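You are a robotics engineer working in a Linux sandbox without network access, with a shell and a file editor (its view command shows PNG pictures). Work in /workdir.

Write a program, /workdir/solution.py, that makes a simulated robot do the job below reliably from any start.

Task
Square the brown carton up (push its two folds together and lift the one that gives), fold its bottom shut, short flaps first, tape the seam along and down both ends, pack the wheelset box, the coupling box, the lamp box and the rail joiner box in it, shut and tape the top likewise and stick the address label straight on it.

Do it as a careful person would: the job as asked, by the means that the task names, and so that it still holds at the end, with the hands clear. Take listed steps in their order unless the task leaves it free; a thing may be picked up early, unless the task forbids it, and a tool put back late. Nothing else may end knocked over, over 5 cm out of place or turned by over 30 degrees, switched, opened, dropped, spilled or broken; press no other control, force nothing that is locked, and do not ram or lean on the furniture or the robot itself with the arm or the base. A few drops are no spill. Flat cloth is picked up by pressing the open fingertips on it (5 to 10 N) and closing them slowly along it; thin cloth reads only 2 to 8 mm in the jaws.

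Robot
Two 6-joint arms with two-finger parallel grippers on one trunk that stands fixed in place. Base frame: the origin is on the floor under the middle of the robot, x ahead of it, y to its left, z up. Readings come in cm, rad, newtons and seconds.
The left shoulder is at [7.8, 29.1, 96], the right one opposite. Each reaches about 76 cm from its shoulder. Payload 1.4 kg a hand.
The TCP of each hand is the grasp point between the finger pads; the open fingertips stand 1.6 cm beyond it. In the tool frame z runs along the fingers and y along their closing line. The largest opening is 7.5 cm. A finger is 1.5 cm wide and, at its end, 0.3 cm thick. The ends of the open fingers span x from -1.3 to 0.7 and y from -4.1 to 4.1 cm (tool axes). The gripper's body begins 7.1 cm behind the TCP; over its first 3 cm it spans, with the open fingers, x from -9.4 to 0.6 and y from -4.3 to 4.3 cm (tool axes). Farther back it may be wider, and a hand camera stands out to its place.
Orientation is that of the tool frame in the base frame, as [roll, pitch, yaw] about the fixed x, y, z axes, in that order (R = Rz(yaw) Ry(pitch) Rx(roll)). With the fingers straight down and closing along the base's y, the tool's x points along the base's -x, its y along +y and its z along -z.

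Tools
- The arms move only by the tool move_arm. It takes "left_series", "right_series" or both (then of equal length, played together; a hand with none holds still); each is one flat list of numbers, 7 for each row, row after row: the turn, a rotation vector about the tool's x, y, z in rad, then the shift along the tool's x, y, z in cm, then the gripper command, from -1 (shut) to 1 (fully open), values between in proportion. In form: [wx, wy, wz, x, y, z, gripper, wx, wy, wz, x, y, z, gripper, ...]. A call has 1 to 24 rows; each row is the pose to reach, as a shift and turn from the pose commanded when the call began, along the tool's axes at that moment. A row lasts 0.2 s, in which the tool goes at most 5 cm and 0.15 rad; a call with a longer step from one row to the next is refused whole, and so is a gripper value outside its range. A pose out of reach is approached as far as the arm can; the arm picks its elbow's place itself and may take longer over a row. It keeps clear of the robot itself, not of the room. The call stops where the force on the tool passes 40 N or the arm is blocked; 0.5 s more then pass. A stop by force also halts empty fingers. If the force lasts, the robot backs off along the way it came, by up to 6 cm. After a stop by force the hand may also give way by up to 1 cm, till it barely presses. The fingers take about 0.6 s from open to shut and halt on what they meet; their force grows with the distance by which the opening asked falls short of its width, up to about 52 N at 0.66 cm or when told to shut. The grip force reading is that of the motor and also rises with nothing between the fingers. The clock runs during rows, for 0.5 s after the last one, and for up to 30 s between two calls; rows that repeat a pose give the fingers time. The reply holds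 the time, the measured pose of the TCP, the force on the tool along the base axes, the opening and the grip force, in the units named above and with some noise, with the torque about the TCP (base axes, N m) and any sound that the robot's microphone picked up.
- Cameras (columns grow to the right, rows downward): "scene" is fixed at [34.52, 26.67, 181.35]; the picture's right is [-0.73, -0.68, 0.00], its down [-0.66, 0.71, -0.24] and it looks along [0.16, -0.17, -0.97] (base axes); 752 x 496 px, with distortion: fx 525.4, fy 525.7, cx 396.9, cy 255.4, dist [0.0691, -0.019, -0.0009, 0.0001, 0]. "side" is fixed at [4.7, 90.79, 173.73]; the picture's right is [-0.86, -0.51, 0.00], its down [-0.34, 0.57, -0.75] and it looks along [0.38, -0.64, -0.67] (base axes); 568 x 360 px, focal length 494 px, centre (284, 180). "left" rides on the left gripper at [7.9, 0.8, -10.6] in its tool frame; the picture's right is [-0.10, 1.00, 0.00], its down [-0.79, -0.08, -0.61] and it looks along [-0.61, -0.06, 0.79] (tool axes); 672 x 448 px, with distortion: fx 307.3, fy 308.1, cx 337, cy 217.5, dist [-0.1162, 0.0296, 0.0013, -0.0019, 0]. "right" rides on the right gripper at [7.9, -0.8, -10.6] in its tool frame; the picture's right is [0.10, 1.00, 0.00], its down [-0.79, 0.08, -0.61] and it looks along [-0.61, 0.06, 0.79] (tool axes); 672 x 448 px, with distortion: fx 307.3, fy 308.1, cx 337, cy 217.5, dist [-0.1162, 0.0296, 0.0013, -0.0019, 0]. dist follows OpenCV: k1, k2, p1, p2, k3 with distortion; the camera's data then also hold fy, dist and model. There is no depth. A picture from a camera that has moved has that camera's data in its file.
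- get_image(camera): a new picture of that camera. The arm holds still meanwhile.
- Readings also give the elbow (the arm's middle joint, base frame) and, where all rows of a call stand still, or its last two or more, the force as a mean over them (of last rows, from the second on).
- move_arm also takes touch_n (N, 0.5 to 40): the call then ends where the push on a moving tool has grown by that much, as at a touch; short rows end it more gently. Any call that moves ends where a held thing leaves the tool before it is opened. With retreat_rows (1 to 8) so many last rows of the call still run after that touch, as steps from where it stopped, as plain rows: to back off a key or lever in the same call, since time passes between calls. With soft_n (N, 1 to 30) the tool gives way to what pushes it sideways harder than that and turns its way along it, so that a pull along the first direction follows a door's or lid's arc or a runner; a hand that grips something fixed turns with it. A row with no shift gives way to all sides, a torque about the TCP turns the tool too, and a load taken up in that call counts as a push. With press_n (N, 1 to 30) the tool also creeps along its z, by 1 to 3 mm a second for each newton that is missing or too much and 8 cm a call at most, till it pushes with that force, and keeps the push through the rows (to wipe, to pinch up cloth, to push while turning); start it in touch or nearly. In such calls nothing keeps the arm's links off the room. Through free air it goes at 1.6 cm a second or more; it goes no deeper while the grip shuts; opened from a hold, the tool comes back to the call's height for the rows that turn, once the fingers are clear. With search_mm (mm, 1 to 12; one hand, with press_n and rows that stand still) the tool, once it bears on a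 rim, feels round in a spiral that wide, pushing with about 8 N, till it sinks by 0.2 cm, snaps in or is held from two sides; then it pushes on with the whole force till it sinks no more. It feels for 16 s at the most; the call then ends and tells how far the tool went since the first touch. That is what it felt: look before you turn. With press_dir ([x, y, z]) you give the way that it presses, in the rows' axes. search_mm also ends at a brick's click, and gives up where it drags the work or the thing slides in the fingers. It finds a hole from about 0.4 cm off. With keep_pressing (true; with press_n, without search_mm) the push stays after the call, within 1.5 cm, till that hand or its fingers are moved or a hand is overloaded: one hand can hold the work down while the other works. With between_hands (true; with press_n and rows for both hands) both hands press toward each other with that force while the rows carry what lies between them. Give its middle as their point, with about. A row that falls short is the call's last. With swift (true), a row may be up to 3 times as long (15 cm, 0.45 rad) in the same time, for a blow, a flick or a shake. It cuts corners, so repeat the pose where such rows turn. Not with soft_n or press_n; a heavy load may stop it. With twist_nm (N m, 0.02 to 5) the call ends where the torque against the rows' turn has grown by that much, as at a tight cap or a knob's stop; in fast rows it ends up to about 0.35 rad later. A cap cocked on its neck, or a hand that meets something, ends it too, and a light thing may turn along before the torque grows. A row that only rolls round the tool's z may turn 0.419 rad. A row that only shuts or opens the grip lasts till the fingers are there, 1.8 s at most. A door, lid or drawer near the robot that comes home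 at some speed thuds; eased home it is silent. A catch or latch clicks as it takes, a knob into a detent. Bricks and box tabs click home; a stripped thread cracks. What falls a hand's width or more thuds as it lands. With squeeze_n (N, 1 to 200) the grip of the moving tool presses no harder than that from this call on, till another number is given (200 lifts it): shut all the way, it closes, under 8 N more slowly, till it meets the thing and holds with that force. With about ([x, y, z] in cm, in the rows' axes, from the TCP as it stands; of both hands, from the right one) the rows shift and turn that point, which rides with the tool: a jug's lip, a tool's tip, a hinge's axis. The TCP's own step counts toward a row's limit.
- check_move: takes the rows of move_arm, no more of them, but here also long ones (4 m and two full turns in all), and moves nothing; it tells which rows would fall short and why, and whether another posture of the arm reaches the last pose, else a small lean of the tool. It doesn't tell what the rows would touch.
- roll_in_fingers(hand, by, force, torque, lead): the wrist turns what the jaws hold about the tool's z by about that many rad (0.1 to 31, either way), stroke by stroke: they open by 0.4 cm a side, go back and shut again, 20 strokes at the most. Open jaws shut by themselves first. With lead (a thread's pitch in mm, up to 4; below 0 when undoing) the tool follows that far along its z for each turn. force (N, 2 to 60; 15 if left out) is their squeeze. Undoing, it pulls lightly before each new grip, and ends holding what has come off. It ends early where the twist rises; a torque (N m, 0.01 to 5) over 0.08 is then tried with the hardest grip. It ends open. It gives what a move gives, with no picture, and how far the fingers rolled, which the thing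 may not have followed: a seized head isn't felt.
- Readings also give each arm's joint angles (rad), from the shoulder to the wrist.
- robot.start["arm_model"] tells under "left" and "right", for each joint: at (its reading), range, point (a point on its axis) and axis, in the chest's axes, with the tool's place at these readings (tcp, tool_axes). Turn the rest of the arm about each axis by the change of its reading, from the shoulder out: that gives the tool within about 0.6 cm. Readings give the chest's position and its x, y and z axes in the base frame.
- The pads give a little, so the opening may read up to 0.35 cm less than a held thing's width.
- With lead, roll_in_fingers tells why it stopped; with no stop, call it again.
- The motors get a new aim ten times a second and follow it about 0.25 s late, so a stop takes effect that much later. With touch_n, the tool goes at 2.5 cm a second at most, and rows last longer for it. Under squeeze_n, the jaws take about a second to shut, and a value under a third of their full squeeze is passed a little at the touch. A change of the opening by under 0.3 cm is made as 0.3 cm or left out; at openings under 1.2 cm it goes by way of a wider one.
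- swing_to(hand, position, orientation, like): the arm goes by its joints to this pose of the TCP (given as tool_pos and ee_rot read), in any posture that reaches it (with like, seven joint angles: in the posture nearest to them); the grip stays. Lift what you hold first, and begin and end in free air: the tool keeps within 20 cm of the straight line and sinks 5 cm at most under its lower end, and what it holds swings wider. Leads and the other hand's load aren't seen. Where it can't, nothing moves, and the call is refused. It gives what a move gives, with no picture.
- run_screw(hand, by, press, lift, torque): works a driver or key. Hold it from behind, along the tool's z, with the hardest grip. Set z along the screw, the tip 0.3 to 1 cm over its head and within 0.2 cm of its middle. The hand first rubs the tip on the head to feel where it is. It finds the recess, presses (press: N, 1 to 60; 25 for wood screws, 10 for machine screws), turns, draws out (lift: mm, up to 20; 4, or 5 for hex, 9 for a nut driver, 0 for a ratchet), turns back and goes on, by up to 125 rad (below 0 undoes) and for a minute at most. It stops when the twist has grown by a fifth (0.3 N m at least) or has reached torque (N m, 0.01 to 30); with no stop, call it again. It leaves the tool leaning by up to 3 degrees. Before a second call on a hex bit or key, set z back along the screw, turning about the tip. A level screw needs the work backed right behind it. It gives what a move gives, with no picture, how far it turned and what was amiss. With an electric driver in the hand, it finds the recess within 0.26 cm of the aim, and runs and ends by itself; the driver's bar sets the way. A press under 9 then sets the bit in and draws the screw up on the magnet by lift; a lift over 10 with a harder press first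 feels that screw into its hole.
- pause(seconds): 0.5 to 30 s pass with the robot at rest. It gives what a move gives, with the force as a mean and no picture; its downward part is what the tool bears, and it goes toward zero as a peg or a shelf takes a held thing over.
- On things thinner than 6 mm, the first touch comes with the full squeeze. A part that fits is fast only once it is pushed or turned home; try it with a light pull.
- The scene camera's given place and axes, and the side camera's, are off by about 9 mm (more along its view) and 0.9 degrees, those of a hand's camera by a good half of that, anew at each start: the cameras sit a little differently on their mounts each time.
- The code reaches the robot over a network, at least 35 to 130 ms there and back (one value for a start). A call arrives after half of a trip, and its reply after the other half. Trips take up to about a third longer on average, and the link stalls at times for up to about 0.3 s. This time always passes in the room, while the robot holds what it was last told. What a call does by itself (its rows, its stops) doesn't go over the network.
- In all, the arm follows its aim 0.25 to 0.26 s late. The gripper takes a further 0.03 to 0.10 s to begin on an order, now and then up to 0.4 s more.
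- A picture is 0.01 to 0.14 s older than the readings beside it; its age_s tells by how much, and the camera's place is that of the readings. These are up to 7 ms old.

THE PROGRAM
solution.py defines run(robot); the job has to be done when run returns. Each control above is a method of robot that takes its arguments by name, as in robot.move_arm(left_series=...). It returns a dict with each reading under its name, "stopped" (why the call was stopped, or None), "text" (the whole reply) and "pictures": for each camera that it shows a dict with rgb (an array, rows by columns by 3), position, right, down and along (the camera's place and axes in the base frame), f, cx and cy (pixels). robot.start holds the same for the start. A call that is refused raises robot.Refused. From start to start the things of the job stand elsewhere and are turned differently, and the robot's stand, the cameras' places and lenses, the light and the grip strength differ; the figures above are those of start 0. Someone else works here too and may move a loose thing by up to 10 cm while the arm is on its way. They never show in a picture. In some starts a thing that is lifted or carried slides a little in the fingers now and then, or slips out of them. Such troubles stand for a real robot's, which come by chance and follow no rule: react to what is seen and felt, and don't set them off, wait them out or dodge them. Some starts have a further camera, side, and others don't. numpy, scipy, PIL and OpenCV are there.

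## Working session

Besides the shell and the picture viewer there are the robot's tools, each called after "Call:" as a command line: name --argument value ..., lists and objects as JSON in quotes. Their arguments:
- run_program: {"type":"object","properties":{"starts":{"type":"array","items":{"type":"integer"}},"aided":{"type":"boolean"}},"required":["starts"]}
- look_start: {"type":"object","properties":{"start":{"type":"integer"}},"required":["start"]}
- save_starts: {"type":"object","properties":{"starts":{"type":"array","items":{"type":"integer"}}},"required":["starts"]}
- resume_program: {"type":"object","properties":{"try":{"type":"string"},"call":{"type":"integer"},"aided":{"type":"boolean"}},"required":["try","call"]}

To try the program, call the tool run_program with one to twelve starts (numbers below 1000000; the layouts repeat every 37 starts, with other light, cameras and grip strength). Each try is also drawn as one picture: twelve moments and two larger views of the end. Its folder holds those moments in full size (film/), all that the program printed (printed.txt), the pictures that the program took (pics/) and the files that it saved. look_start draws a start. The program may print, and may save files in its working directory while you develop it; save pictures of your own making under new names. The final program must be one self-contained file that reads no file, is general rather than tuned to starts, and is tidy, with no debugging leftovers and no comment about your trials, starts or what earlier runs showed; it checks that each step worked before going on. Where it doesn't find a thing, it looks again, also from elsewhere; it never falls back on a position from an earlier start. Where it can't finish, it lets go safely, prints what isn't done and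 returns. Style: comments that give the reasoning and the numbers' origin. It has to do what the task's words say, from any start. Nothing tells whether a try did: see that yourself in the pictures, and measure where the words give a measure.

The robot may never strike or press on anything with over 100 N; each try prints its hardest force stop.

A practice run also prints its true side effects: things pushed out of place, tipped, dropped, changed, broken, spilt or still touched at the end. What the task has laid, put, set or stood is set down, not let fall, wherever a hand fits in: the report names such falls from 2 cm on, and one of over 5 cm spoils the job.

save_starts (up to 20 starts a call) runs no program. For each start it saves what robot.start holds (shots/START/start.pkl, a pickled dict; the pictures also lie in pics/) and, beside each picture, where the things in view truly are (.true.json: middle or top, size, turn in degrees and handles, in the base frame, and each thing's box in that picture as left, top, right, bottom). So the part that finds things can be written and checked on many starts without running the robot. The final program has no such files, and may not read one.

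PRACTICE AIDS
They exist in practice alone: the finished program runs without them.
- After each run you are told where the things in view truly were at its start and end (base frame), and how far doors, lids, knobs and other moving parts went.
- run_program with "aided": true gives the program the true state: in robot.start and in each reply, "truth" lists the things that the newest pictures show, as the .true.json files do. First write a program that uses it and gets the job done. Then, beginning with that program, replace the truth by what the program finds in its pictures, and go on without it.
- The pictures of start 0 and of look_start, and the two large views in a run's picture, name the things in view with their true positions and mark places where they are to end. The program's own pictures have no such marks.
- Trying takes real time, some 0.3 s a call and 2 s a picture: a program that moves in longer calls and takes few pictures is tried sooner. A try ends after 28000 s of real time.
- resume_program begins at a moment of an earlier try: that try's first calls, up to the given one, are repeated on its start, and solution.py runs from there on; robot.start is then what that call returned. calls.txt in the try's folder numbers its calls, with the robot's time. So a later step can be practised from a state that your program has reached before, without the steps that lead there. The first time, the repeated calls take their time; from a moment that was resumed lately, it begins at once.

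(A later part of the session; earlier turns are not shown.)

```bash
cd /workdir; cat src/a_base.py src/b_arm.py
```

```text
"""Makes up the brown carton, packs the four boxes in it, tapes it and labels it.

Lengths are in cm, forces in N and angles in degrees unless they are joint angles (rad).
"""
import copy
import re
from collections import Counter, namedtuple
from functools import partial
from itertools import permutations, product

import cv2
import numpy as np
from scipy.spatial.transform import Rotation

X, Y, Z = np.eye(3)
LEVEL = np.eye(3)

# ---------------------------------------------------------------------------------------
# The things of the job, as measured on the bench
# ---------------------------------------------------------------------------------------

BENCH = 80.0                  # height of the bench top

# The carton's own axes: x across it, y along the seam, z toward the open end.
HALF_X, HALF_Y = 7.25, 10.5   # half the inside; the walls' creases lie on their inner faces
CARD = 0.35                   # thickness of the card
MID_X, MID_Y = HALF_X + CARD / 2, HALF_Y + CARD / 2   # the flaps hinge in the card's middle
END = HALF_Y + CARD           # from the middle to the outside of an end wall
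LONG_HINGE = 4.6              # from the middle of the walls to the long flaps' creases
SHORT_HINGE = 4.25            # the short flaps' creases lie one card lower
FLAP = 7.25                   # from crease to free edge
SHUT = LONG_HINGE + CARD / 2  # from the middle to the outside of a shut end
OPEN = LONG_HINGE + FLAP      # from the middle to the edges of an open end
TAPE = 4.8                    # width of the tape

BOXES = {                     # in the order of packing: colour, then length, width, height
    "wheelset box": ("blue", (7.0, 4.0, 3.4)),
    "coupling box": ("red", (6.2, 4.2, 2.4)),
    "lamp box": ("green", (7.2, 3.6, 2.8)),
    "rail joiner box": ("yellow", (5.2, 3.6, 2.6)),
}
BOARD = (42.0, 19.0, 1.4)     # carries the boxes and the label feeder
LABEL = (11.4, 7.6)
LABEL_Z = 88.9                # it lies on top of its feeder...
OVERHANG = 2.4                # ...and one end stands out by this much


class Snag(Exception):
    """A step did not go as it should."""


# ---------------------------------------------------------------------------------------
# Small geometry
# ---------------------------------------------------------------------------------------

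def vec(*values):
    return np.array(values, float)


def turn(rotvec):
    return Rotation.from_rotvec(rotvec).as_matrix()


def rotvec(R):
    return Rotation.from_matrix(R).as_rotvec()


def rx(angle):
    return turn(X * np.radians(angle))


def ry(angle):
    return turn(Y * np.radians(angle))


def rz(angle):
    return turn(Z * np.radians(angle))


def sin(angle):
    return np.sin(np.radians(angle))


def cos(angle):
    return np.cos(np.radians(angle))


def length(v):
    return np.linalg.norm(v, axis=-1)


def bearing(v):
    return np.degrees(np.arctan2(v[1], v[0]))


def fold_angle(angle, period=360):
    """The same direction, within half a period of zero."""
    return (angle + period / 2) % period - period / 2


def blend(R0, R1, share):
    return R0 @ turn(rotvec(R0.T @ R1) * np.clip(share, 0, 1))


def aim(azimuth, tilt, roll=0):
    """Fingers tilted from straight down toward an azimuth. Unrolled, the camera is below."""
    return rz(azimuth) @ ry(-tilt) @ rz(roll) @ np.diag([-1.0, 1.0, -1.0])


class Place(namedtuple("Place", "p yaw")):
    """Where a thing stands and how it is turned about the vertical."""

    @property
    def R(self):
        return rz(self.yaw)

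    def at(self, x, y, z):
        return self.p + self.R @ vec(x, y, z)

    def local(self, point):
        return (point - self.p) @ self.R

    def differs(self, other, distance, angle):
        return length(self.p - other.p) > distance or abs(self.yaw - other.yaw) > angle


Block = namedtuple("Block", "p R half")   # a cuboid: middle, axes, half its size


def block(place, middle, size):
    return Block(place.at(*middle), place.R, vec(*size) / 2)


def in_blocks(points, blocks):
    """The points in the axes of each block, as (..., block, 3), and the blocks' half sizes."""
    middles, axes, halves = (np.array(part) for part in zip(*blocks))
    return np.einsum("...bi,bij->...bj", points[..., None, :] - middles, axes), halves


def distances(points, blocks):
    """From each point to each block; below zero inside."""
    local, halves = in_blocks(points, blocks)
    beyond = np.abs(local) - halves
    return length(np.maximum(beyond, 0)) + np.minimum(beyond.max(-1), 0)


# ---------------------------------------------------------------------------------------
# The arm: joints, give, bulk and routes. A hand's pose is that of its fingertips.
# ---------------------------------------------------------------------------------------

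TIP = 1.6   # from the TCP to the fingertips

# From robot.start["arm_model"]: a turret, three joints in its plane, a sideways joint, a roll.
TURRET = vec(6, 30, 96)
SHOULDER_OFFSET, UPPER_ARM, ELBOW_OFFSET, FOREARM, WRIST_LINK = 2.0, 26.4, 6.0, 24.5, 7.4
WRIST_TO_TIP = vec(4.4, 0, 16.63 + TIP)
LOWEST = vec(-2.583, -1.536, 0.035, -1.536, 0.035, -2.059)
HIGHEST = vec(3.019, 2.059, 3.054, 1.536, 3.107, 2.059)
HOME = vec(0, 0.473, 1.62, 1.052, 1.571, 0)
# N cm per rad, from how far each joint reads off its command under a known push.
STIFFNESS = vec(25000, 25000, 25000, 1150, 1150, 1100)
# About how many cm the hand moves for a rad of each joint.
LEVERS = vec(45, 45, 35, 24, 18, 10)
LINK_RADIUS = 4.2


class Arm:
    """Side is +1 for left. The errors are each joint's true angle when it reads nought, and
    then how far the TCP is from its reading at the home posture, which is next to nothing."""

    def __init__(self, side, errors=np.zeros(9)):
        self.side, self.zero, self.turret = side, errors[:6], TURRET * (1, side, 1)
        tips, axes, _ = self.forward(np.array([HOME - self.zero, HOME]))
        read, true = tips - TIP * axes[..., 2]
        self.turret = self.turret + read - true + errors[6:]

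    def forward(self, joints):
        """Fingertips, tool axes and points along the forearm and wrist."""
        q = np.moveaxis(joints + self.zero, -1, 0)[..., None]
        out = X * np.cos(q[0]) - Y * np.sin(q[0])
        sideways = X * np.sin(q[0]) + Y * np.cos(q[0])

        def link(from_upright):
            return out * np.sin(from_upright) + Z * np.cos(from_upright)

        forearm, last = q[1] + q[2], q[1] + q[2] + q[3]
        elbow = (self.turret + SHOULDER_OFFSET * out + UPPER_ARM * link(q[1])
                 + ELBOW_OFFSET * link(forearm - np.pi / 2))
        bend = elbow + FOREARM * link(forearm)
        wrist = bend + WRIST_LINK * link(last)
        z = link(last) * np.sin(q[4]) - sideways * np.cos(q[4])
        unrolled = link(last + np.pi / 2)
        x = unrolled * np.cos(q[5]) - np.cross(z, unrolled) * np.sin(q[5])
        R = np.stack([x, np.cross(z, x), z], -1)
        # The last two points stand for the motor that sticks out on the back of the wrist.
        links = [elbow + (bend - elbow) * share for share in (0, 0.25, 0.5, 0.75, 1)]
        links += [wrist, wrist - 5.5 * unrolled, (bend + wrist) / 2 - 5 * unrolled]
        return wrist + R @ WRIST_TO_TIP, R, np.stack(links, -2)

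    def inverse(self, tip, R):
        """Joint angles for a pose, and how many rad of room are left (below zero: out of reach)."""
        x, z = R[..., 0], R[..., 2]
        wrist = tip - R @ WRIST_TO_TIP - self.turret
        azimuth = np.arctan2(wrist[..., 1], wrist[..., 0])
        c, s = np.cos(azimuth), np.sin(azimuth)
        last = np.arctan2(z[..., 0] * c + z[..., 1] * s, z[..., 2])
        sideways = np.arccos(np.clip(z[..., 0] * s - z[..., 1] * c, -1, 1))
        out = np.hypot(wrist[..., 0], wrist[..., 1]) - SHOULDER_OFFSET - WRIST_LINK * np.sin(last)
        up = wrist[..., 2] - WRIST_LINK * np.cos(last)
        span, lower = np.hypot(out, up), np.hypot(ELBOW_OFFSET, FOREARM)
        bend = np.arccos(np.clip((span**2 - UPPER_ARM**2 - lower**2) / (2 * UPPER_ARM * lower), -1, 1))
        shoulder = np.arctan2(out, up) - np.arctan2(lower * np.sin(bend), UPPER_ARM + lower * np.cos(bend))
        elbow = bend + np.arctan2(ELBOW_OFFSET, FOREARM)
        unrolled = np.stack([np.cos(last) * c, np.cos(last) * s, -np.sin(last)], -1)
        roll = np.arctan2((np.cross(x, unrolled) * z).sum(-1), (x * unrolled).sum(-1))
        pitch = fold_angle(last - shoulder - elbow, 2 * np.pi)
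        joints = np.stack([-azimuth, shoulder, elbow, pitch, sideways, roll], -1) - self.zero
        room = np.minimum(joints - LOWEST, HIGHEST - joints).min(-1)
        # The arm is stretched at 51.6 cm; the last centimetre is of no use.
        return joints, np.minimum(room, (50.5 - span) * 0.08)

    def brace(self, joints, loads):
        """The angles to command so that the soft joints, bent by the loads, come to the
        given ones. A load is a point in the tool's axes and the force that acts on it."""
        tips, axes, _ = self.forward(np.vstack([joints, joints + 1e-4 * np.eye(6)]))
        work = sum((tips + axes @ point) @ force for point, force in loads)
        return joints - (work[1:] - work[0]) / 1e-4 / STIFFNESS

    def carry(self, view, joints, mount):
        """A view of the hand's camera, put where this arm and the error of its mount have it."""
        (read_tip, read_R, _), (tip, R, _) = Arm(self.side).forward(joints), self.forward(joints)
        eye = tip + R @ ((view.eye - read_tip) @ read_R + mount[:3])
        return view.moved(np.append(eye - view.eye, rotvec(R @ turn(mount[3:]) @ read_R.T)))

    def bulk(self, joints, gap, cargo=()):
        """The arm as balls: their middles and radii. Cargo is rows of x, y, z, radius."""
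        tip, R, links = self.forward(joints)
        balls = np.vstack([np.pad(hand_points(gap), ((0, 0), (0, 1))), np.reshape(cargo, (-1, 4))])
        middles = tip[..., None, :] + np.einsum("...ij,kj->...ki", R, balls[:, :3])
        return (np.concatenate([middles, links], -2),
                np.append(balls[:, 3], [LINK_RADIUS] * links.shape[-2]))


def hand_points(gap):
    """Points on the outside of a hand that is open by gap, in its axes."""
    points = []
    for back in (0, 1.5, 3, 5, 7, 8.6):
        # A finger is a plate: one edge straight, one slanted, thicker toward its root.
        thick, slanted = 0.3 + 0.22 * back, -1.3 - 0.94 * back
        for x, y in ((0.7, thick), ((0.7 + slanted) / 2, thick), (slanted, 0.3 * thick)):
            points += [(x, gap / 2 + y, -back), (x, -gap / 2 - y, -back)]
    points += [(x, y, z) for x in (0.6, -4.4, -9.4) for y in (-4.3, 0, 4.3) for z in (-8.7, -11.7)]
    points += [(x, y, z) for x in (7, 10.5) for y in (-2.3, 2.3) for z in (-11.3, -15)]   # camera
    points += [(3, 0, -13), (5, 0, -13)]                                                  # its stalk
    points += [(-4.4 + 3.3 * cos(a), 3.3 * sin(a), z) for a in range(0, 360, 60)          # motor
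               for z in (-15, -19, -22)]
    return np.array(points)


def air_between(balls, others):
    """The least gap between two lots of balls; the first may be given for many postures."""
    (middles, radii), (other_middles, other_radii) = balls, others
    return (length(middles[..., None, :] - other_middles) - radii[:, None] - other_radii).min((-2, -1))


def find_route(start, goal, shape, blocks, other, margin):
    """Joint postures from start to goal that keep shape(joints) a margin from the blocks and
    the other arm's balls, or None. Two trees of free moves grow till they meet."""
    def clearances(joints):
        middles, radii = shape(joints)
        to_blocks = (distances(middles, blocks) - radii[:, None]).min(1)
        return np.column_stack([to_blocks, air_between((middles, radii), other) - 1.5]), middles

    end_gaps, end_middles = clearances(np.array([start, goal]))

    def walk(a, b):
        """The free part of the move from a to b, and whether that is all of it."""
        count = int(np.abs((b - a) * LEVERS).sum() / 2) + 1
        joints = a + (b - a) * np.arange(1, count + 1)[:, None] / count
        gaps, middles = clearances(joints)
        # Near an end that is closer to something than the margin, the need starts from
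        # what that end has and grows with the distance from it.
        away = length(middles[:, None] - end_middles).max(-1)
        free = (gaps >= np.minimum(margin, (end_gaps - 0.25 + margin * away[..., None] / 12).min(1))).all(1)
        return joints[:count if free.all() else free.argmin()], free.all()

    def grow(tree, target):
        branch = min(tree, key=lambda b: np.abs((b[-1] - target) * LEVERS).sum())
        joints, arrived = walk(branch[-1], target)
        if len(joints):
            branch = branch + [joints[-1]]
            tree.append(branch)
        return branch, arrived

    if walk(start, goal)[1]:
        return [start, goal]
    chance = np.random.default_rng(0)
    # Stay in front of the trunk, with the elbow up.
    low = np.maximum(LOWEST + 0.06, (-1.3, -0.8, 0, -2, 0, -3))
    high = np.minimum(HIGHEST - 0.06, (1.3, 1.5, 2.6, 2, 4, 3))
    trees = [[start]], [[goal]]
    for attempt in range(400):
        mine, theirs = trees[attempt % 2], trees[1 - attempt % 2]
        stride = chance.normal(size=6) * chance.choice([3, 8]) / LEVERS
        near, _ = grow(mine, np.clip(mine[chance.integers(len(mine))][-1] + stride, low, high))
        far, met = grow(theirs, near[-1])
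        if met:
            break
    else:
        return None
    route = (near + far[-2::-1])[::-1 if attempt % 2 else 1]
    for _ in range(40):   # cut the detours
        i, j = sorted(chance.integers(len(route) - 1, size=2))
        a, b = (route[k] + (route[k + 1] - route[k]) * chance.random() for k in (i, j))
        if i < j and walk(a, b)[1]:
            route = route[:i + 1] + [a, b] + route[j + 1:]
    return route
```

```bash
cd /workdir; cat src/c_rig.py
```

```text
# ---------------------------------------------------------------------------------------
# Moving the hands
# ---------------------------------------------------------------------------------------

WIDE = 7.5          # the largest opening
NOTHING = vec(0, 0, 0)

# A waypoint: where the hand's working point is to be, the tool's axes, the force that the
# point is to exert there, and the opening (None leaves it as it is).
Goal = namedtuple("Goal", "p R push gap", defaults=(NOTHING, None))


class Hand:
    def __init__(self, name, side):
        self.name, self.side = name, side
        self.arm = Arm(side)      # as it truly is, once it has been calibrated
        self.nominal = Arm(side)  # as the robot takes it to be
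        self.gap = WIDE           # the opening last asked for
        self.point = NOTHING      # the working point, in the tool's axes from the fingertips
        self.source = None        # where it took a box from
        self.take(None, (), None)

    def take(self, name, cargo, refuge, weight=(NOTHING, NOTHING)):
        """Cargo is the thing as balls; the refuge a goal where it is out of the way."""
        self.holds, self.cargo, self.refuge, self.weight = name, cargo, refuge, weight

    def let_go(self):
        self.take(None, (), None)
        self.work_with(NOTHING)

    def read(self, reply):
        R = Rotation.from_euler("xyz", reply[self.name + "_ee_rot"]).as_matrix()
        self.reading = vec(*reply[self.name + "_tool_pos"]) + TIP * R[:, 2], R
        self.joints = self.nominal.inverse(*self.reading)[0]
        self.tip, self.R = self.arm.forward(self.joints)[:2]
        self.width = reply[self.name + "_gripper_width"]

    def correct(self, errors):
        self.arm = Arm(self.side, errors)
        self.tip, self.R = self.arm.forward(self.joints)[:2]
        self.goal = Goal(self.p, self.R)

    @property
    def p(self):
        """Where the working point is, by the readings."""
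        return self.tip + self.R @ self.point

    def restart(self):
        """The robot takes the measured pose as its new command after a stop."""
        self.command = self.reading
        self.goal = Goal(self.p, self.R)

    def recover_command(self):
        """A hand that was bearing on something springs away after a stop, so its reading
        was not its command. In free air the two agree, but for some millimetres."""
        p, R = self.command_for(Goal(self.p, self.R))
        if length(p - self.command[0]) > 0.6 or length(rotvec(R.T @ self.command[1])) > 0.035:
            self.command, self.goal = (p, R), Goal(self.p, self.R)

    def joints_for(self, goal):
        return self.arm.inverse(goal.p - goal.R @ self.point, goal.R)

    def work_with(self, point):
        self.goal = self.goal._replace(p=self.goal.p + self.goal.R @ (point - self.point))
        self.point = point

    def command_for(self, goal):
        joints, room = self.joints_for(goal)
        if room < -0.15:
            raise Snag(f"the {self.name} hand can't reach {goal.p.round()}")
        return self.nominal.forward(self.arm.brace(joints, [self.weight, (self.point, -goal.push)]))[:2]

    def bulk(self, joints, gap=None):
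        return self.arm.bulk(joints, self.gap if gap is None else gap, self.cargo)

    def covers(self):
        """Blocks that stand for this arm where it may hide something from a camera."""
        links = self.arm.forward(self.joints)[2]
        upper = np.linspace(self.arm.turret, links[0], 5)
        parts = [((-4.4, 0, -11), (5.5, 5.5, 3)), ((-4.4, 0, -18), (3.6, 3.6, 4)),
                 ((5.5, 0, -13.2), (5.2, 2, 2))]
        for y in (-self.width / 2 - 0.5, self.width / 2 + 0.5):
            parts += [((-1.5, y, -1.5), (2.5, 0.7, 1.7)), ((-3.5, y, -5.5), (4.5, 1.5, 2.5))]
        return ([Block(self.tip + self.R @ middle, self.R, vec(*half)) for middle, half in parts]
                + [Block(p, LEVEL, vec(3.8, 3.8, 3.8)) for p in (*links, *upper)])


class Rig:
    """The two arms, and what they have to keep clear of."""

    def __init__(self, robot):
        self.robot = robot
        self.left, self.right = self.hands = Hand("left", 1), Hand("right", -1)
        self.obstacles = {}
        self.heard = Counter()
        self.read(robot.start)
        for hand in self.hands:
            hand.restart()

    def read(self, reply):
        for hand in self.hands:
            hand.read(reply)
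        for sounds in re.findall(r"heard: (.*)", reply["text"]):
            self.heard.update(re.findall(r"\w+", sounds))

    def other(self, hand):
        return self.right if hand is self.left else self.left

    def blocks(self, without=()):
        return [b for name, group in self.obstacles.items() if name not in without for b in group]

    def pause(self, seconds):
        self.read(self.robot.pause(seconds=seconds))

    def send(self, goals, **options):
        """Plays one row for each goal."""
        rows = {hand: [] for hand in goals}
        last = {hand: hand.command for hand in goals}
        for step in zip(*goals.values()):
            ahead = {hand: hand.command_for(goal) for hand, goal in zip(goals, step)}
            # Bracing can lengthen a row beyond the 5 cm and 0.15 rad allowed.
            parts = max(int(max(length(ahead[h][0] - last[h][0]) / 4.6,
                                length(rotvec(last[h][1].T @ ahead[h][1])) / 0.145)) + 1 for h in goals)
            for hand, goal in zip(goals, step):
                (p0, R0), (p1, R1) = last[hand], ahead[hand]
                rows[hand] += [(p0 + (p1 - p0) * share, blend(R0, R1, share), goal)
                               for share in np.arange(1, parts + 1) / parts]
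            last = ahead
        for first in range(0, len(next(iter(rows.values()))), 24):
            series = {}
            for hand in goals:
                p0, R0 = hand.command
                series[hand.name + "_series"] = [
                    float(number) for p, R, goal in rows[hand][first:first + 24]
                    for number in (*rotvec(R0.T @ R), *((p - TIP * R[:, 2] - p0) @ R0 + TIP * Z),
                                   np.clip(2 * goal.gap / WIDE - 1, -1, 1))]
            reply = self.robot.move_arm(**series, **options)
            self.read(reply)
            for hand in goals:
                p, R, hand.goal = rows[hand][first:first + 24][-1]
                hand.command, hand.gap = (p, R), hand.goal.gap
            if reply["stopped"]:
                for hand in self.hands:
                    hand.restart()
                raise Snag("a move was stopped: " + reply["stopped"][:60])
            short = [hand for hand in goals if re.search(
                rf"^{hand.name}.*(out of reach|would meet)", reply["text"], re.MULTILINE)]
            for hand in short:
                hand.restart()
            if short:
                raise Snag(f"the {short[0].name} hand fell short of its pose")

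    def move(self, paths, step=1.5, **options):
        """Takes the hands together through their goals, along straight lines of step cm a row."""
        goals = {hand: [hand.goal._replace(gap=hand.gap)] for hand in paths}
        for targets in zip(*paths.values()):
            starts = [goals[hand][-1] for hand in paths]
            # The force changes by 3 N a row at the most, so that it doesn't come as a blow.
            count = max(int(max(length(b.p - a.p) / step, length(b.push - a.push) / 3,
                                length(rotvec(a.R.T @ b.R)) / min(0.08 * step, 0.13))) + 1
                        for a, b in zip(starts, targets))
            for hand, a, b in zip(paths, starts, targets):
                gap = a.gap if b.gap is None else b.gap
                goals[hand] += [Goal(a.p + (b.p - a.p) * share, blend(a.R, b.R, share),
                                     a.push + (b.push - a.push) * share, a.gap + (gap - a.gap) * share)
                                for share in np.arange(1, count + 1) / count]
        self.send({hand: rows[1:] for hand, rows in goals.items()}, **options)

    def go(self, hand, *goals, **options):
        self.move({hand: goals}, **options)

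    def shift(self, hand, *offsets, **options):
        """Moves the hand by these offsets from its last goal, and lets its push go."""
        p, R = hand.goal[:2]
        self.go(hand, *[Goal(p + offset, R) for offset in offsets], **options)

    def grip(self, hand, gap, **options):
        self.send({hand: [hand.goal._replace(gap=gap)] * 3}, **options)

    def settle(self, hand, goal, within=0.1):
        """Goes to a goal in free air and takes out what the joints' friction leaves over."""
        self.go(hand, goal, step=1)
        for _ in range(2):
            if length(goal.p - hand.p) > within:
                self.go(hand, goal._replace(p=hand.goal.p + 0.8 * (goal.p - hand.p)))

    def feel(self, goals, before=1.0, beyond=2.0, stride=0.4):
        """Edges the hands along their pushes till they meet something near their goals, and
        leaves them bearing on it. Gives how much farther off it was, averaged over the hands.

        The force reading is swamped by friction, but a hand that stops following is plain.
        """
        ways = {hand: goal.push / length(goal.push) for hand, goal in goals.items()}

        def at(depth):
            return {hand: [goal._replace(p=goal.p + ways[hand] * depth, push=NOTHING)]
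                    for hand, goal in goals.items()}

        def reached():
            return np.mean([(hand.p - goal.p) @ ways[hand] for hand, goal in goals.items()])

        # The run-up turns the joints' friction the way it will act from here on.
        self.move({hand: far + at(-before)[hand] for hand, far in at(-before - 1).items()}, step=0.8)
        last = reached()
        lag = np.clip(-before - last, 0, 0.4)
        for depth in np.arange(stride - before, beyond, stride):
            self.move(at(depth))
            if reached() - last < 0.45 * stride:
                offset = reached() + lag
                self.move({hand: [goal._replace(p=goal.p + ways[hand] * offset)]
                           for hand, goal in goals.items()})
                return offset
            last = reached()
        raise Snag("nothing was felt where it should be")

    def travel(self, goals):
        """Takes the hands to their goals, one after the other, clear of everything known."""
        # 2.5 cm cover the arm's errors and cut corners with ease, 1.2 cm will just do.
        for margin, order in product((2.5, 1.2), permutations(goals)):
            routes = self.routes({hand: goals[hand] for hand in order}, margin)
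            if routes:
                for hand, rows in routes.items():
                    self.send({hand: rows})
                return
        raise Snag("there is no free way for the " + " and ".join(h.name for h in goals) + " hand")

    def routes(self, goals, margin):
        postures = {hand: hand.joints for hand in self.hands}
        routes = {}
        for hand, goal in goals.items():
            gap = hand.gap if goal.gap is None else goal.gap
            end, room = hand.joints_for(goal)
            if room < -0.04:
                raise Snag(f"the {hand.name} hand can't reach {goal.p.round()}")
            other = self.other(hand).bulk(postures[self.other(hand)])
            # The robot itself stops an arm that comes within 1 cm of the other one.
            route = air_between(hand.arm.bulk(end, gap), other) > 1 and find_route(
                postures[hand], end, partial(hand.bulk, gap=max(gap, hand.width)), self.blocks(), other, margin)
            if not route:
                return None
            postures[hand] = end
            # Rows as long as a row may be, evenly spaced along the route.
            joints = np.vstack([np.linspace(a, b, 40) for a, b in zip(route, route[1:])])
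            tips, axes, _ = hand.arm.forward(joints)
            turns = length(rotvec(np.swapaxes(axes[:-1], 1, 2) @ axes[1:]))
            way = np.cumsum([0, *np.maximum(length(np.diff(tips, axis=0)) / 4, turns / 0.13) + 1e-9])
            marks = np.linspace(0, way[-1], int(way[-1]) + 2)[1:]
            tips, axes, _ = hand.arm.forward(np.column_stack([np.interp(marks, way, q) for q in joints.T]))
            routes[hand] = [Goal(tip + R @ hand.point, R, NOTHING, gap) for tip, R in zip(tips, axes)]
        return routes

    def ease(self, hand, goals, without=()):
        """1 if the arm has 8 degrees of room in its joints and 1.5 cm of air at all these
        goals; less as it gets tight, below 0 where it doesn't work."""
        joints, room = hand.joints_for(Goal(np.array([g.p for g in goals]), np.array([g.R for g in goals])))
        middles, radii = hand.bulk(joints, goals[0].gap)
        air = (distances(middles, self.blocks(("bench", *without))) - radii[:, None]).min()
        return min(np.degrees(room.min()) / 8, air / 1.5, 1)

    def choose(self, hand, styles, goals_of, without=()):
        """The first style of doing something that is easy for the arm, or else the easiest."""
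        best = None, -np.inf
        for style in styles:
            ease = self.ease(hand, goals_of(style), without)
            if ease == 1:
                return style
            best = max(best, (style, ease), key=lambda pair: pair[1])
        return best[0]
```

```bash
cd /workdir; sed -n 1,400p src/f_job.py
```

```text
# ---------------------------------------------------------------------------------------
# The job
# ---------------------------------------------------------------------------------------

# For the things that lie about: shape, least score of a true match, middle and size.
THINGS = {
    "board": (board_shape(), 0.4, (0, 0, -BOARD[2] / 2), BOARD),
    "label": (label_shape(True), 0.7, (1.4, 0, -3.75), (14.2, 12, 7.5)),
    "gun": (gun_shape(), 0.45, (9.3, 1.75, 2.9), (30.7, 12.5, 5.8)),
    "flat carton": (flat_shape(), 0.66, (0, -HALF_X, 0.6), (2 * OPEN, 2 * (HALF_X + HALF_Y), 1.2)),
    **{name: (None, 0.42) for name in BOXES},
}
CARTON_SCORE = 0.22
TRIES = 5


def sliding_grasp(tilt, gun, up=0):
    return Goal(gun.at(0, 0, 1 + up), aim(gun.yaw, tilt))


def working_grasp(gun, up=0):
    """4 cm ahead of the handle's middle, with the tool's x toward the gun's nose: only so
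    can the wrist roll it through the whole stroke."""
    return Goal(gun.at(4, 0, 0.5 + up), aim(gun.yaw, 0, 180))


# The gun in the working grasp.
ROLLER = vec(19.5, 3.3, -2.65)     # its middle, from the fingertips
ROLLER_RADIUS = 1.25
GUN_WEIGHT = vec(7.5, 0, -1.9), -4.3 * Z
GUN_BALLS = ([(x, 0, -2.4, 2) for x in (-9, -5, -1)]
             + [(9 + 4 * cos(a), -2.45 + 4 * sin(a), z, 1.6) for a in range(0, 360, 45) for z in (-3.8, -1)]
             + [(x, y, z, 1.4) for x, y in ((19.5, 3.3), (17, 1), (15, 2.5)) for z in (-3.9, -0.9)])

# The carton is worked on with its right end turned toward the right arm, which can then
# reach round to the far flap while the left hand brings the gun from the near side.
WORK_YAW = -22
PACKING_LEAN = 17   # lifts the hand's camera over the short flap

# For calibrating, left hand and right. The fingertips are shown to the scene camera flat
# side up, over the middle of the work: x, y and azimuth. The hands' cameras look down on
# the things with their wrists rolled all ways: x, y, z, azimuth, tilt and roll.
SHOWING = (((52, 22, -35), (48, -10, 45)), ((52, 18, -50), (50, 2, 80)), ((42, 20, -30), (42, 4, 60)))
LOOKING = (((44, 24, 96, -17, 13, 100), (43, -9, 97, 42, 28, -100)),
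           ((42, 18, 95, 5, 18, 0), (36, -15, 96, 30, 14, 0)),
           ((47, 22, 93, 12, 14, -100), (43, -14, 95, 13, 38, 100)),
           ((51, 25, 95, 18, 14, -140), (45, -4, 94, -23, 30, 140)))


class Job:
    def __init__(self, robot):
        self.robot = robot
        self.rig = Rig(robot)
        self.left, self.right = self.rig.hands
        self.places = {}
        self.carton = None
        self.gun_home = None   # where the gun lay when it was first taken
        self.errors = None     # of the cameras and arms, once they are calibrated
        self.sizes = {name: size for name, (_, size) in BOXES.items()}   # as they lie
        self.attitudes = []    # how else the carton may be lying if a turn goes wrong
        self.way_out = []      # takes the left hand out of the carton
        self.lost = set()      # boxes that have been handled, so that their places are in doubt

    def steps(self):
        """What is to be done, in order."""
        close = (("fold the short flaps of the {}", self.fold_short_flaps),
                 ("fold the long flaps of the {}", self.fold_long_flaps),
                 ("tape the {}", self.tape))
        return [("find the things", self.survey),
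                ("lay the tape gun ready", self.park_gun),
                ("square the carton up", self.square),
                ("stand the carton bottom up", self.stand_up),
                *[(name.format("bottom"), step) for name, step in close],
                ("turn the carton over", self.turn_over),
                *[("pack the " + name, partial(self.pack, name)) for name in BOXES],
                *[(name.format("top"), step) for name, step in close],
                ("put the tape gun back", self.return_gun),
                ("stick the label on", self.stick_label)]

    def attempt(self, step):
        """Every step starts from what it finds, so after a snag it can simply be run again."""
        for tries in range(TRIES):
            try:
                if tries:
                    self.clear_hands()
                    self.take_stock()
                return step()
            except (Snag, self.robot.Refused) as snag:
                if tries == TRIES - 1:
                    raise Snag(str(snag)) from snag
                print(f"Once more, since {snag}.")

    def clear_hands(self):
        """Lets go of the carton, backs away from it and puts down what is carried."""
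        rig, eased = self.rig, {}
        for hand in rig.hands:
            if hand.holds in THINGS and hand.holds != "label" and hand.width < 1:
                self.note(hand.holds, self.places[hand.holds])
                hand.let_go()
            on_card = not hand.holds and hand.gap == 0 and hand.width > 0.12
            eased[hand] = [Goal(hand.p, hand.R, gap=hand.width + 1.5 if on_card else hand.gap)] * 3
        rig.send(eased)
        way_out, self.way_out = self.way_out, []
        above = [goal for goal in way_out if goal.p[2] > self.left.p[2]]
        if above:
            rig.go(self.left, *above)
        for hand in rig.hands:
            # The best of some short ways: back along the fingers, up, or out to either side.
            ways = [NOTHING] + [4 * way + 2 * Z for way in (-hand.R[:, 2], Z, Y, -Y, -X)]
            rig.shift(hand, max(ways, key=lambda way: rig.ease(hand, [Goal(hand.p + way, hand.R)])), step=1)
            hand.recover_command()
        if self.left.holds == "gun":
            self.lay_gun_down()

    def take_stock(self):
        self.rest()
        if self.carton:
            self.see_carton("shear", "near", "far", "left", "right")

    def give_up(self):
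        for wind_down in (self.clear_hands, self.put_boxes_down, self.rest):
            try:
                wind_down()
            except (Snag, self.robot.Refused) as snag:
                print(f"While letting go: {snag}.")

    # -- Looking ------------------------------------------------------------------------

    def look(self, camera="scene"):
        picture = self.robot.get_image(camera=camera)["pictures"][camera]
        view = View(picture, self.left.covers() + self.right.covers(), 1 if camera == "scene" else 2)
        if self.errors is None:
            return view
        if camera == "scene":
            return view.moved(self.errors[camera])
        hand = self.left if camera == "left" else self.right
        return hand.arm.carry(view, hand.joints, self.errors[camera, "camera"])

    def rest(self, *hands):
        """Takes the hands out of the view: out to the sides, or with a load to its refuge."""
        goals = {hand: hand.refuge if hand.holds else Goal(vec(29, 55 * hand.side, 100), aim(47 * hand.side, 30))
                 for hand in hands or self.rig.hands}
        goals = {hand: goal for hand, goal in goals.items() if length(goal.p - hand.p) > 3}
        if goals:
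            self.rig.travel(goals)

    def note(self, name, place):
        self.places[name] = place
        bulk = ((0, 0, self.sizes[name][2] / 2), self.sizes[name]) if name in BOXES else THINGS[name][2:]
        self.rig.obstacles[name] = [block(place, *bulk)]

    def shape(self, name):
        return box_shape(name, self.sizes[name]) if name in BOXES else THINGS[name][0]

    def note_carton(self, carton):
        self.carton = carton.grounded()
        self.rig.obstacles["carton"] = [self.carton.block()]

    def spot(self, view, name, guesses, reach, swing):
        """Notes the thing's place if the view shows it near one of the guesses."""
        if name in BOXES and name in self.places:
            # Glare can wash a box's colour out, and then another box would fit as well.
            view.covers += [block(self.places[other], (0, 0, size[2] / 2), vec(*size) + 0.8)
                            for other, size in self.sizes.items() if other != name]
        place, score = max((view.find(self.shape(name), guess, reach, swing) for guess in guesses),
                           key=lambda fit: fit[1])
        if name in BOXES and swing == 90:
            # A box that may have fallen can lie on any face, and on the board or beside it.
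            place = place._replace(p=vec(*place.p[:2], self.ground(place.p)))
            long, wide, high = BOXES[name][1]
            fits = [(*view.find(box_shape(name, size), place, 2, 90), size, bonus) for size, bonus in (
                ((long, wide, high), 0.05), ((long, high, wide), 0), ((wide, high, long), 0))]
            place, score, self.sizes[name], _ = max(fits, key=lambda fit: fit[1] + fit[3])
        if score > THINGS[name][1]:
            self.note(name, place)
        return score > THINGS[name][1]

    def ground(self, point):
        """The height of what lies under a point: the carton's floor, the board or the bench."""
        for place, half, height in ((self.carton and self.carton.place, (HALF_X, HALF_Y), 2 * CARD),
                                    (self.places["board"], (BOARD[0] / 2, BOARD[1] / 2), BOARD[2])):
            if place and (np.abs(place.local(point)[:2]) < half).all():
                return BENCH + height
        return BENCH

    def search(self, name):
        """Finds a thing that is no longer where it was: from above, else from the hands."""
        last = self.places[name]
        reach, swing = (22, 90) if name in BOXES else (12, 45)
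        self.rest()
        if self.spot(self.look(), name, [last], reach, swing):
            return
        hand = self.left if last.p[1] > 5 else self.right
        toward = last.p - hand.arm.turret
        for azimuth in bearing(toward) + vec(0, 25, -25):
            goal = self.rig.choose(hand, [Goal(last.p + rz(azimuth) @ vec(-back, 0, 22), aim(azimuth, 16 + back))
                                          for back in (9, 15, 21)], lambda goal: [goal])
            self.rig.travel({hand: goal})
            if self.spot(self.look(hand.name), name, [last], 12, swing):
                return
        raise Snag(f"the {name} is not to be found")

    def reach_for(self, name, goals_of, camera):
        """Travels to goals beside a thing, and makes sure that it hasn't been moved since."""
        for _ in range(3):
            before = self.places[name]
            self.rig.travel(goals_of(before))
            if self.look(camera).confirms(self.shape(name), before, 0.8 * THINGS[name][1], 1.2):
                return before
            self.search(name)
            if length(self.places[name].p - before.p) < 1:
                self.rig.travel(goals_of(self.places[name]))
                return self.places[name]
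        raise Snag(f"the {name} keeps being elsewhere")

    def see_carton(self, *unknown):
        """Measures the carton's place and the named angles, and tells how it lies."""
        for _ in range(2):
            self.rest()
            view = self.look()
            carton, score = max((guess.fit(view, unknown) for guess in (self.carton, *self.attitudes)),
                                key=lambda fit: view.evidence(fit[0].shape(), fit[0].place))
            if score > CARTON_SCORE * (2 if carton.shape().spots else 1):
                self.attitudes = []
                return self.note_carton(carton)
            unknown = "shear", "near", "far", "left", "right"
        raise Snag("the carton is not to be seen as it should be")

    def approach(self, goals_of):
        """Travels to goals beside the carton, and makes sure that it hasn't been moved."""
        for _ in range(3):
            before = self.carton.place
            self.rig.travel(goals_of(before))
            if self.look().confirms(self.carton.shape(), before, CARTON_SCORE, 0.8):
                return before
            self.see_carton()
            if not self.carton.place.differs(before, 0.8, 3):
                self.rig.travel(goals_of(self.carton.place))
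                return self.carton.place
        raise Snag("the carton keeps being elsewhere")

    def survey(self):
        # Till the things are found, all that is lower than the feeder counts as taken.
        # Behind the work stands the instruction card.
        self.rig.obstacles = {"bench": [Block(vec(100, 0, BENCH - 20), LEVEL, vec(73, 200, 20))],
                              "trunk": [Block(vec(0, 0, 66), LEVEL, vec(15.8, 45, 20)),
                                        *[Block(vec(4, y, 90), LEVEL, vec(8, 4, 12)) for y in (-30, 30)]],
                              "card": [Block(vec(80, 25, 95), LEVEL, vec(15, 27, 15))],
                              "unseen": [Block(vec(65, 0, BENCH), LEVEL, vec(35, 70, 9))]}
        self.rest()
        view = self.look()
        found = self.spot(view, "board", [Place(vec(57, -18, BENCH + BOARD[2]), 0)], (12, 16), 35)
        if found:
            board = self.places["board"]
            ends = [Place(board.at(11 * end, 0, LABEL_Z - board.p[2]), board.yaw + 90 - 90 * end)
                    for end in (1, -1)]
            found = (self.spot(view, "label", ends, 6, 15)
                     and all(self.spot(view, name, [board], (20, 10), 30) for name in BOXES))
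        if not (found and self.spot(view, "flat carton", [Place(vec(48, 20, BENCH), 0)], (10, 18), 35)):
            raise Snag("not everything is in view")
        guess = Place(vec(42, 42, BENCH), 0)
        self.spot(view, "gun", [guess], (10, 18), 35)
        if self.errors is None:
            self.calibrate(view)
        if "gun" not in self.places:
            self.places["gun"] = guess
            self.search("gun")
        del self.rig.obstacles["unseen"]
        board = self.places["board"]
        corners = np.array([board.at(x * BOARD[0] / 2, y * BOARD[1] / 2, 0) for x in (-1, 1) for y in (-1, 1)])
        # There is bench at least as near as the board and the gun's butt, which lie on it.
        self.front = min(corners[:, 0].min(), self.places["gun"].at(-6.5, 0, 0)[0])
        self.board_edge = corners[:, 1].max()

    def calibrate(self, scene):
        hands = self.rig.hands
        things = {name: (self.shape(name), place) for name, place in self.places.items()}
        calibration = Calibration(hands, things, scene)
        for poses in SHOWING:
            self.rig.travel({hand: Goal(vec(x, y, 93), aim(azimuth, 68, 90 * hand.side), gap=0)
                             for hand, (x, y, azimuth) in zip(hands, poses)})
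            view = self.look()
            view.covers = []
            for hand in hands:
                calibration.add_fingertips(view, hand)
        calibration.solve()
        for poses in LOOKING:
            self.rig.travel({hand: Goal(vec(*pose[:3]), aim(*pose[3:]), gap=WIDE) for hand, pose in zip(hands, poses)})
            for hand in hands:
                calibration.add_hand_picture(self.look(hand.name), hand)
        calibration.solve()
        self.errors = calibration.errors
        for hand in hands:
            hand.correct(self.errors[hand.name])
        for name in things:
            self.note(name, calibration.place(name, self.errors))
        self.rest()

    # -- The tape gun ---------------------------------------------------------------------

    def grasp_gun(self, grasp):
        """Shuts the left hand on the handle; grasp gives its goal for a place of the gun."""
        rig, hand = self.rig, self.left
        gun = self.reach_for("gun", lambda gun: {hand: grasp(gun, 6)._replace(gap=WIDE)}, "left")
        rig.go(hand, grasp(gun))
        rig.grip(hand, 0, squeeze_n=200)
        if not 1.5 < hand.width < 3:   # the handle is 2.2 cm thick
            self.let_gun_go()
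            raise Snag("the fingers missed the gun's handle")
        return gun

    def let_gun_go(self):
        self.rig.grip(self.left, WIDE)
        self.rig.shift(self.left, 6 * Z, step=2.5)

    def slide_gun(self, target):
        """Slides the gun over the bench. It turns about its handle with its nose far from
        the robot, so it goes outward before it turns to the left, and turns back first."""
        def way(gun):
            return gun, Place(target.p, gun.yaw) if target.yaw > gun.yaw else Place(gun.p, target.yaw), target

        tilt = self.rig.choose(self.left, (0, 8, 16, 24), lambda tilt: [
            sliding_grasp(tilt, place, up) for place in way(self.places["gun"]) for up in (0, 6)],
            without=("gun", "flat carton"))
        gun = self.grasp_gun(partial(sliding_grasp, tilt))
        self.gun_home = self.gun_home or gun
        self.rig.go(self.left, *[sliding_grasp(tilt, place) for place in way(gun)[1:]], step=2)
        self.let_gun_go()
        self.note("gun", target)

    def park_gun(self):
        """Lays the gun out of the carton's way, nose to the left, where the wrist can
        take it from both sides."""
        first = max(50, self.places["flat carton"].p[1] + 22, self.flat_spot().p[1] + 22)
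        spots = [Place(vec(self.front + x, first + y, BENCH), yaw)
                 for y in (0, -2, -4) for x in (9, 7.5, 6) for yaw in (98, 103, 108)]

        def grasps(gun):
            return [grasp(gun, up) for grasp in (partial(sliding_grasp, 0), working_grasp) for up in (0, 6)]

        self.gun_park = self.rig.choose(self.left, spots, grasps, without=("gun", "flat carton"))
        self.slide_gun(self.gun_park)

    def return_gun(self):
        self.slide_gun(self.gun_home)

    def take_gun(self):
        hand = self.left
        gun = self.grasp_gun(working_grasp)
        del self.rig.obstacles["gun"]
        hand.take("gun", GUN_BALLS, working_grasp(gun, 6), GUN_WEIGHT)
        self.rig.shift(hand, NOTHING, 6 * Z)
        hand.work_with(ROLLER)
        hand.refuge = hand.goal

    def lay_gun_down(self):
        hand, gun = self.left, self.gun_park
        hand.work_with(NOTHING)
        self.rig.travel({hand: working_grasp(gun, 5)})
        self.rig.go(hand, working_grasp(gun, 0.5), step=0.8)
        hand.let_go()
        self.rig.go(hand, working_grasp(gun))
        self.let_gun_go()
        self.note("gun", gun)

    # -- Squaring -------------------------------------------------------------------------

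    def lying_spot(self):
        """Where the hands get at the short flaps of the lying carton with their cameras
        between trunk and bench: far out, but short of the card, 35 cm behind the front."""
        return Place(vec(min(51.5, self.front + 20.5), np.clip(self.board_edge + 29, 20, 27), BENCH), -6)

    def flat_spot(self):
        """The right fingertip needs 4 cm between its fold and the board. If that puts the
        carton far to the left, it has to lie nearer for the right arm to reach."""
        x, y, _ = self.lying_spot().p
        more = max(self.board_edge + 29 - y, 0)
        return Place(vec(min(x, 51.5 - more), y + more, BENCH), min(more, 5) - 6)

    def drag_flat(self, target):
        """Slides the flat carton with a fingertip on each of its upper walls."""
        def tip(style, place, height, force=0):
            x, y, azimuth, tilt = style
            R = aim(azimuth, tilt)
            return Goal(place.at(x, y, height) - 0.6 * R[:, 0], R, -force * Z, 0)

        styles = {hand: self.rig.choose(
            hand, [(x, y, azimuth, tilt) for tilt in (15, 30, 45) for x in (0, -4)],
            lambda style: [tip(style, place, height) for place in (self.places["flat carton"], target)
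                           for height in (1, 5)], without=("flat carton",))
            for hand, y, azimuth in ((self.left, 5, -10), (self.right, -19, 40))}

        def tips(place, height, force=0):
            return {hand: tip(style, place, height, force) for hand, style in styles.items()}

        flat = self.reach_for("flat carton", partial(tips, height=5), "scene")
        stations = tips(flat, 1.3), tips(flat, 0.9, 6), tips(target, 0.9, 6), tips(target, 1.3), tips(target, 5)
        self.rig.move({hand: [goals[hand] for goals in stations] for hand in styles}, step=1)
```

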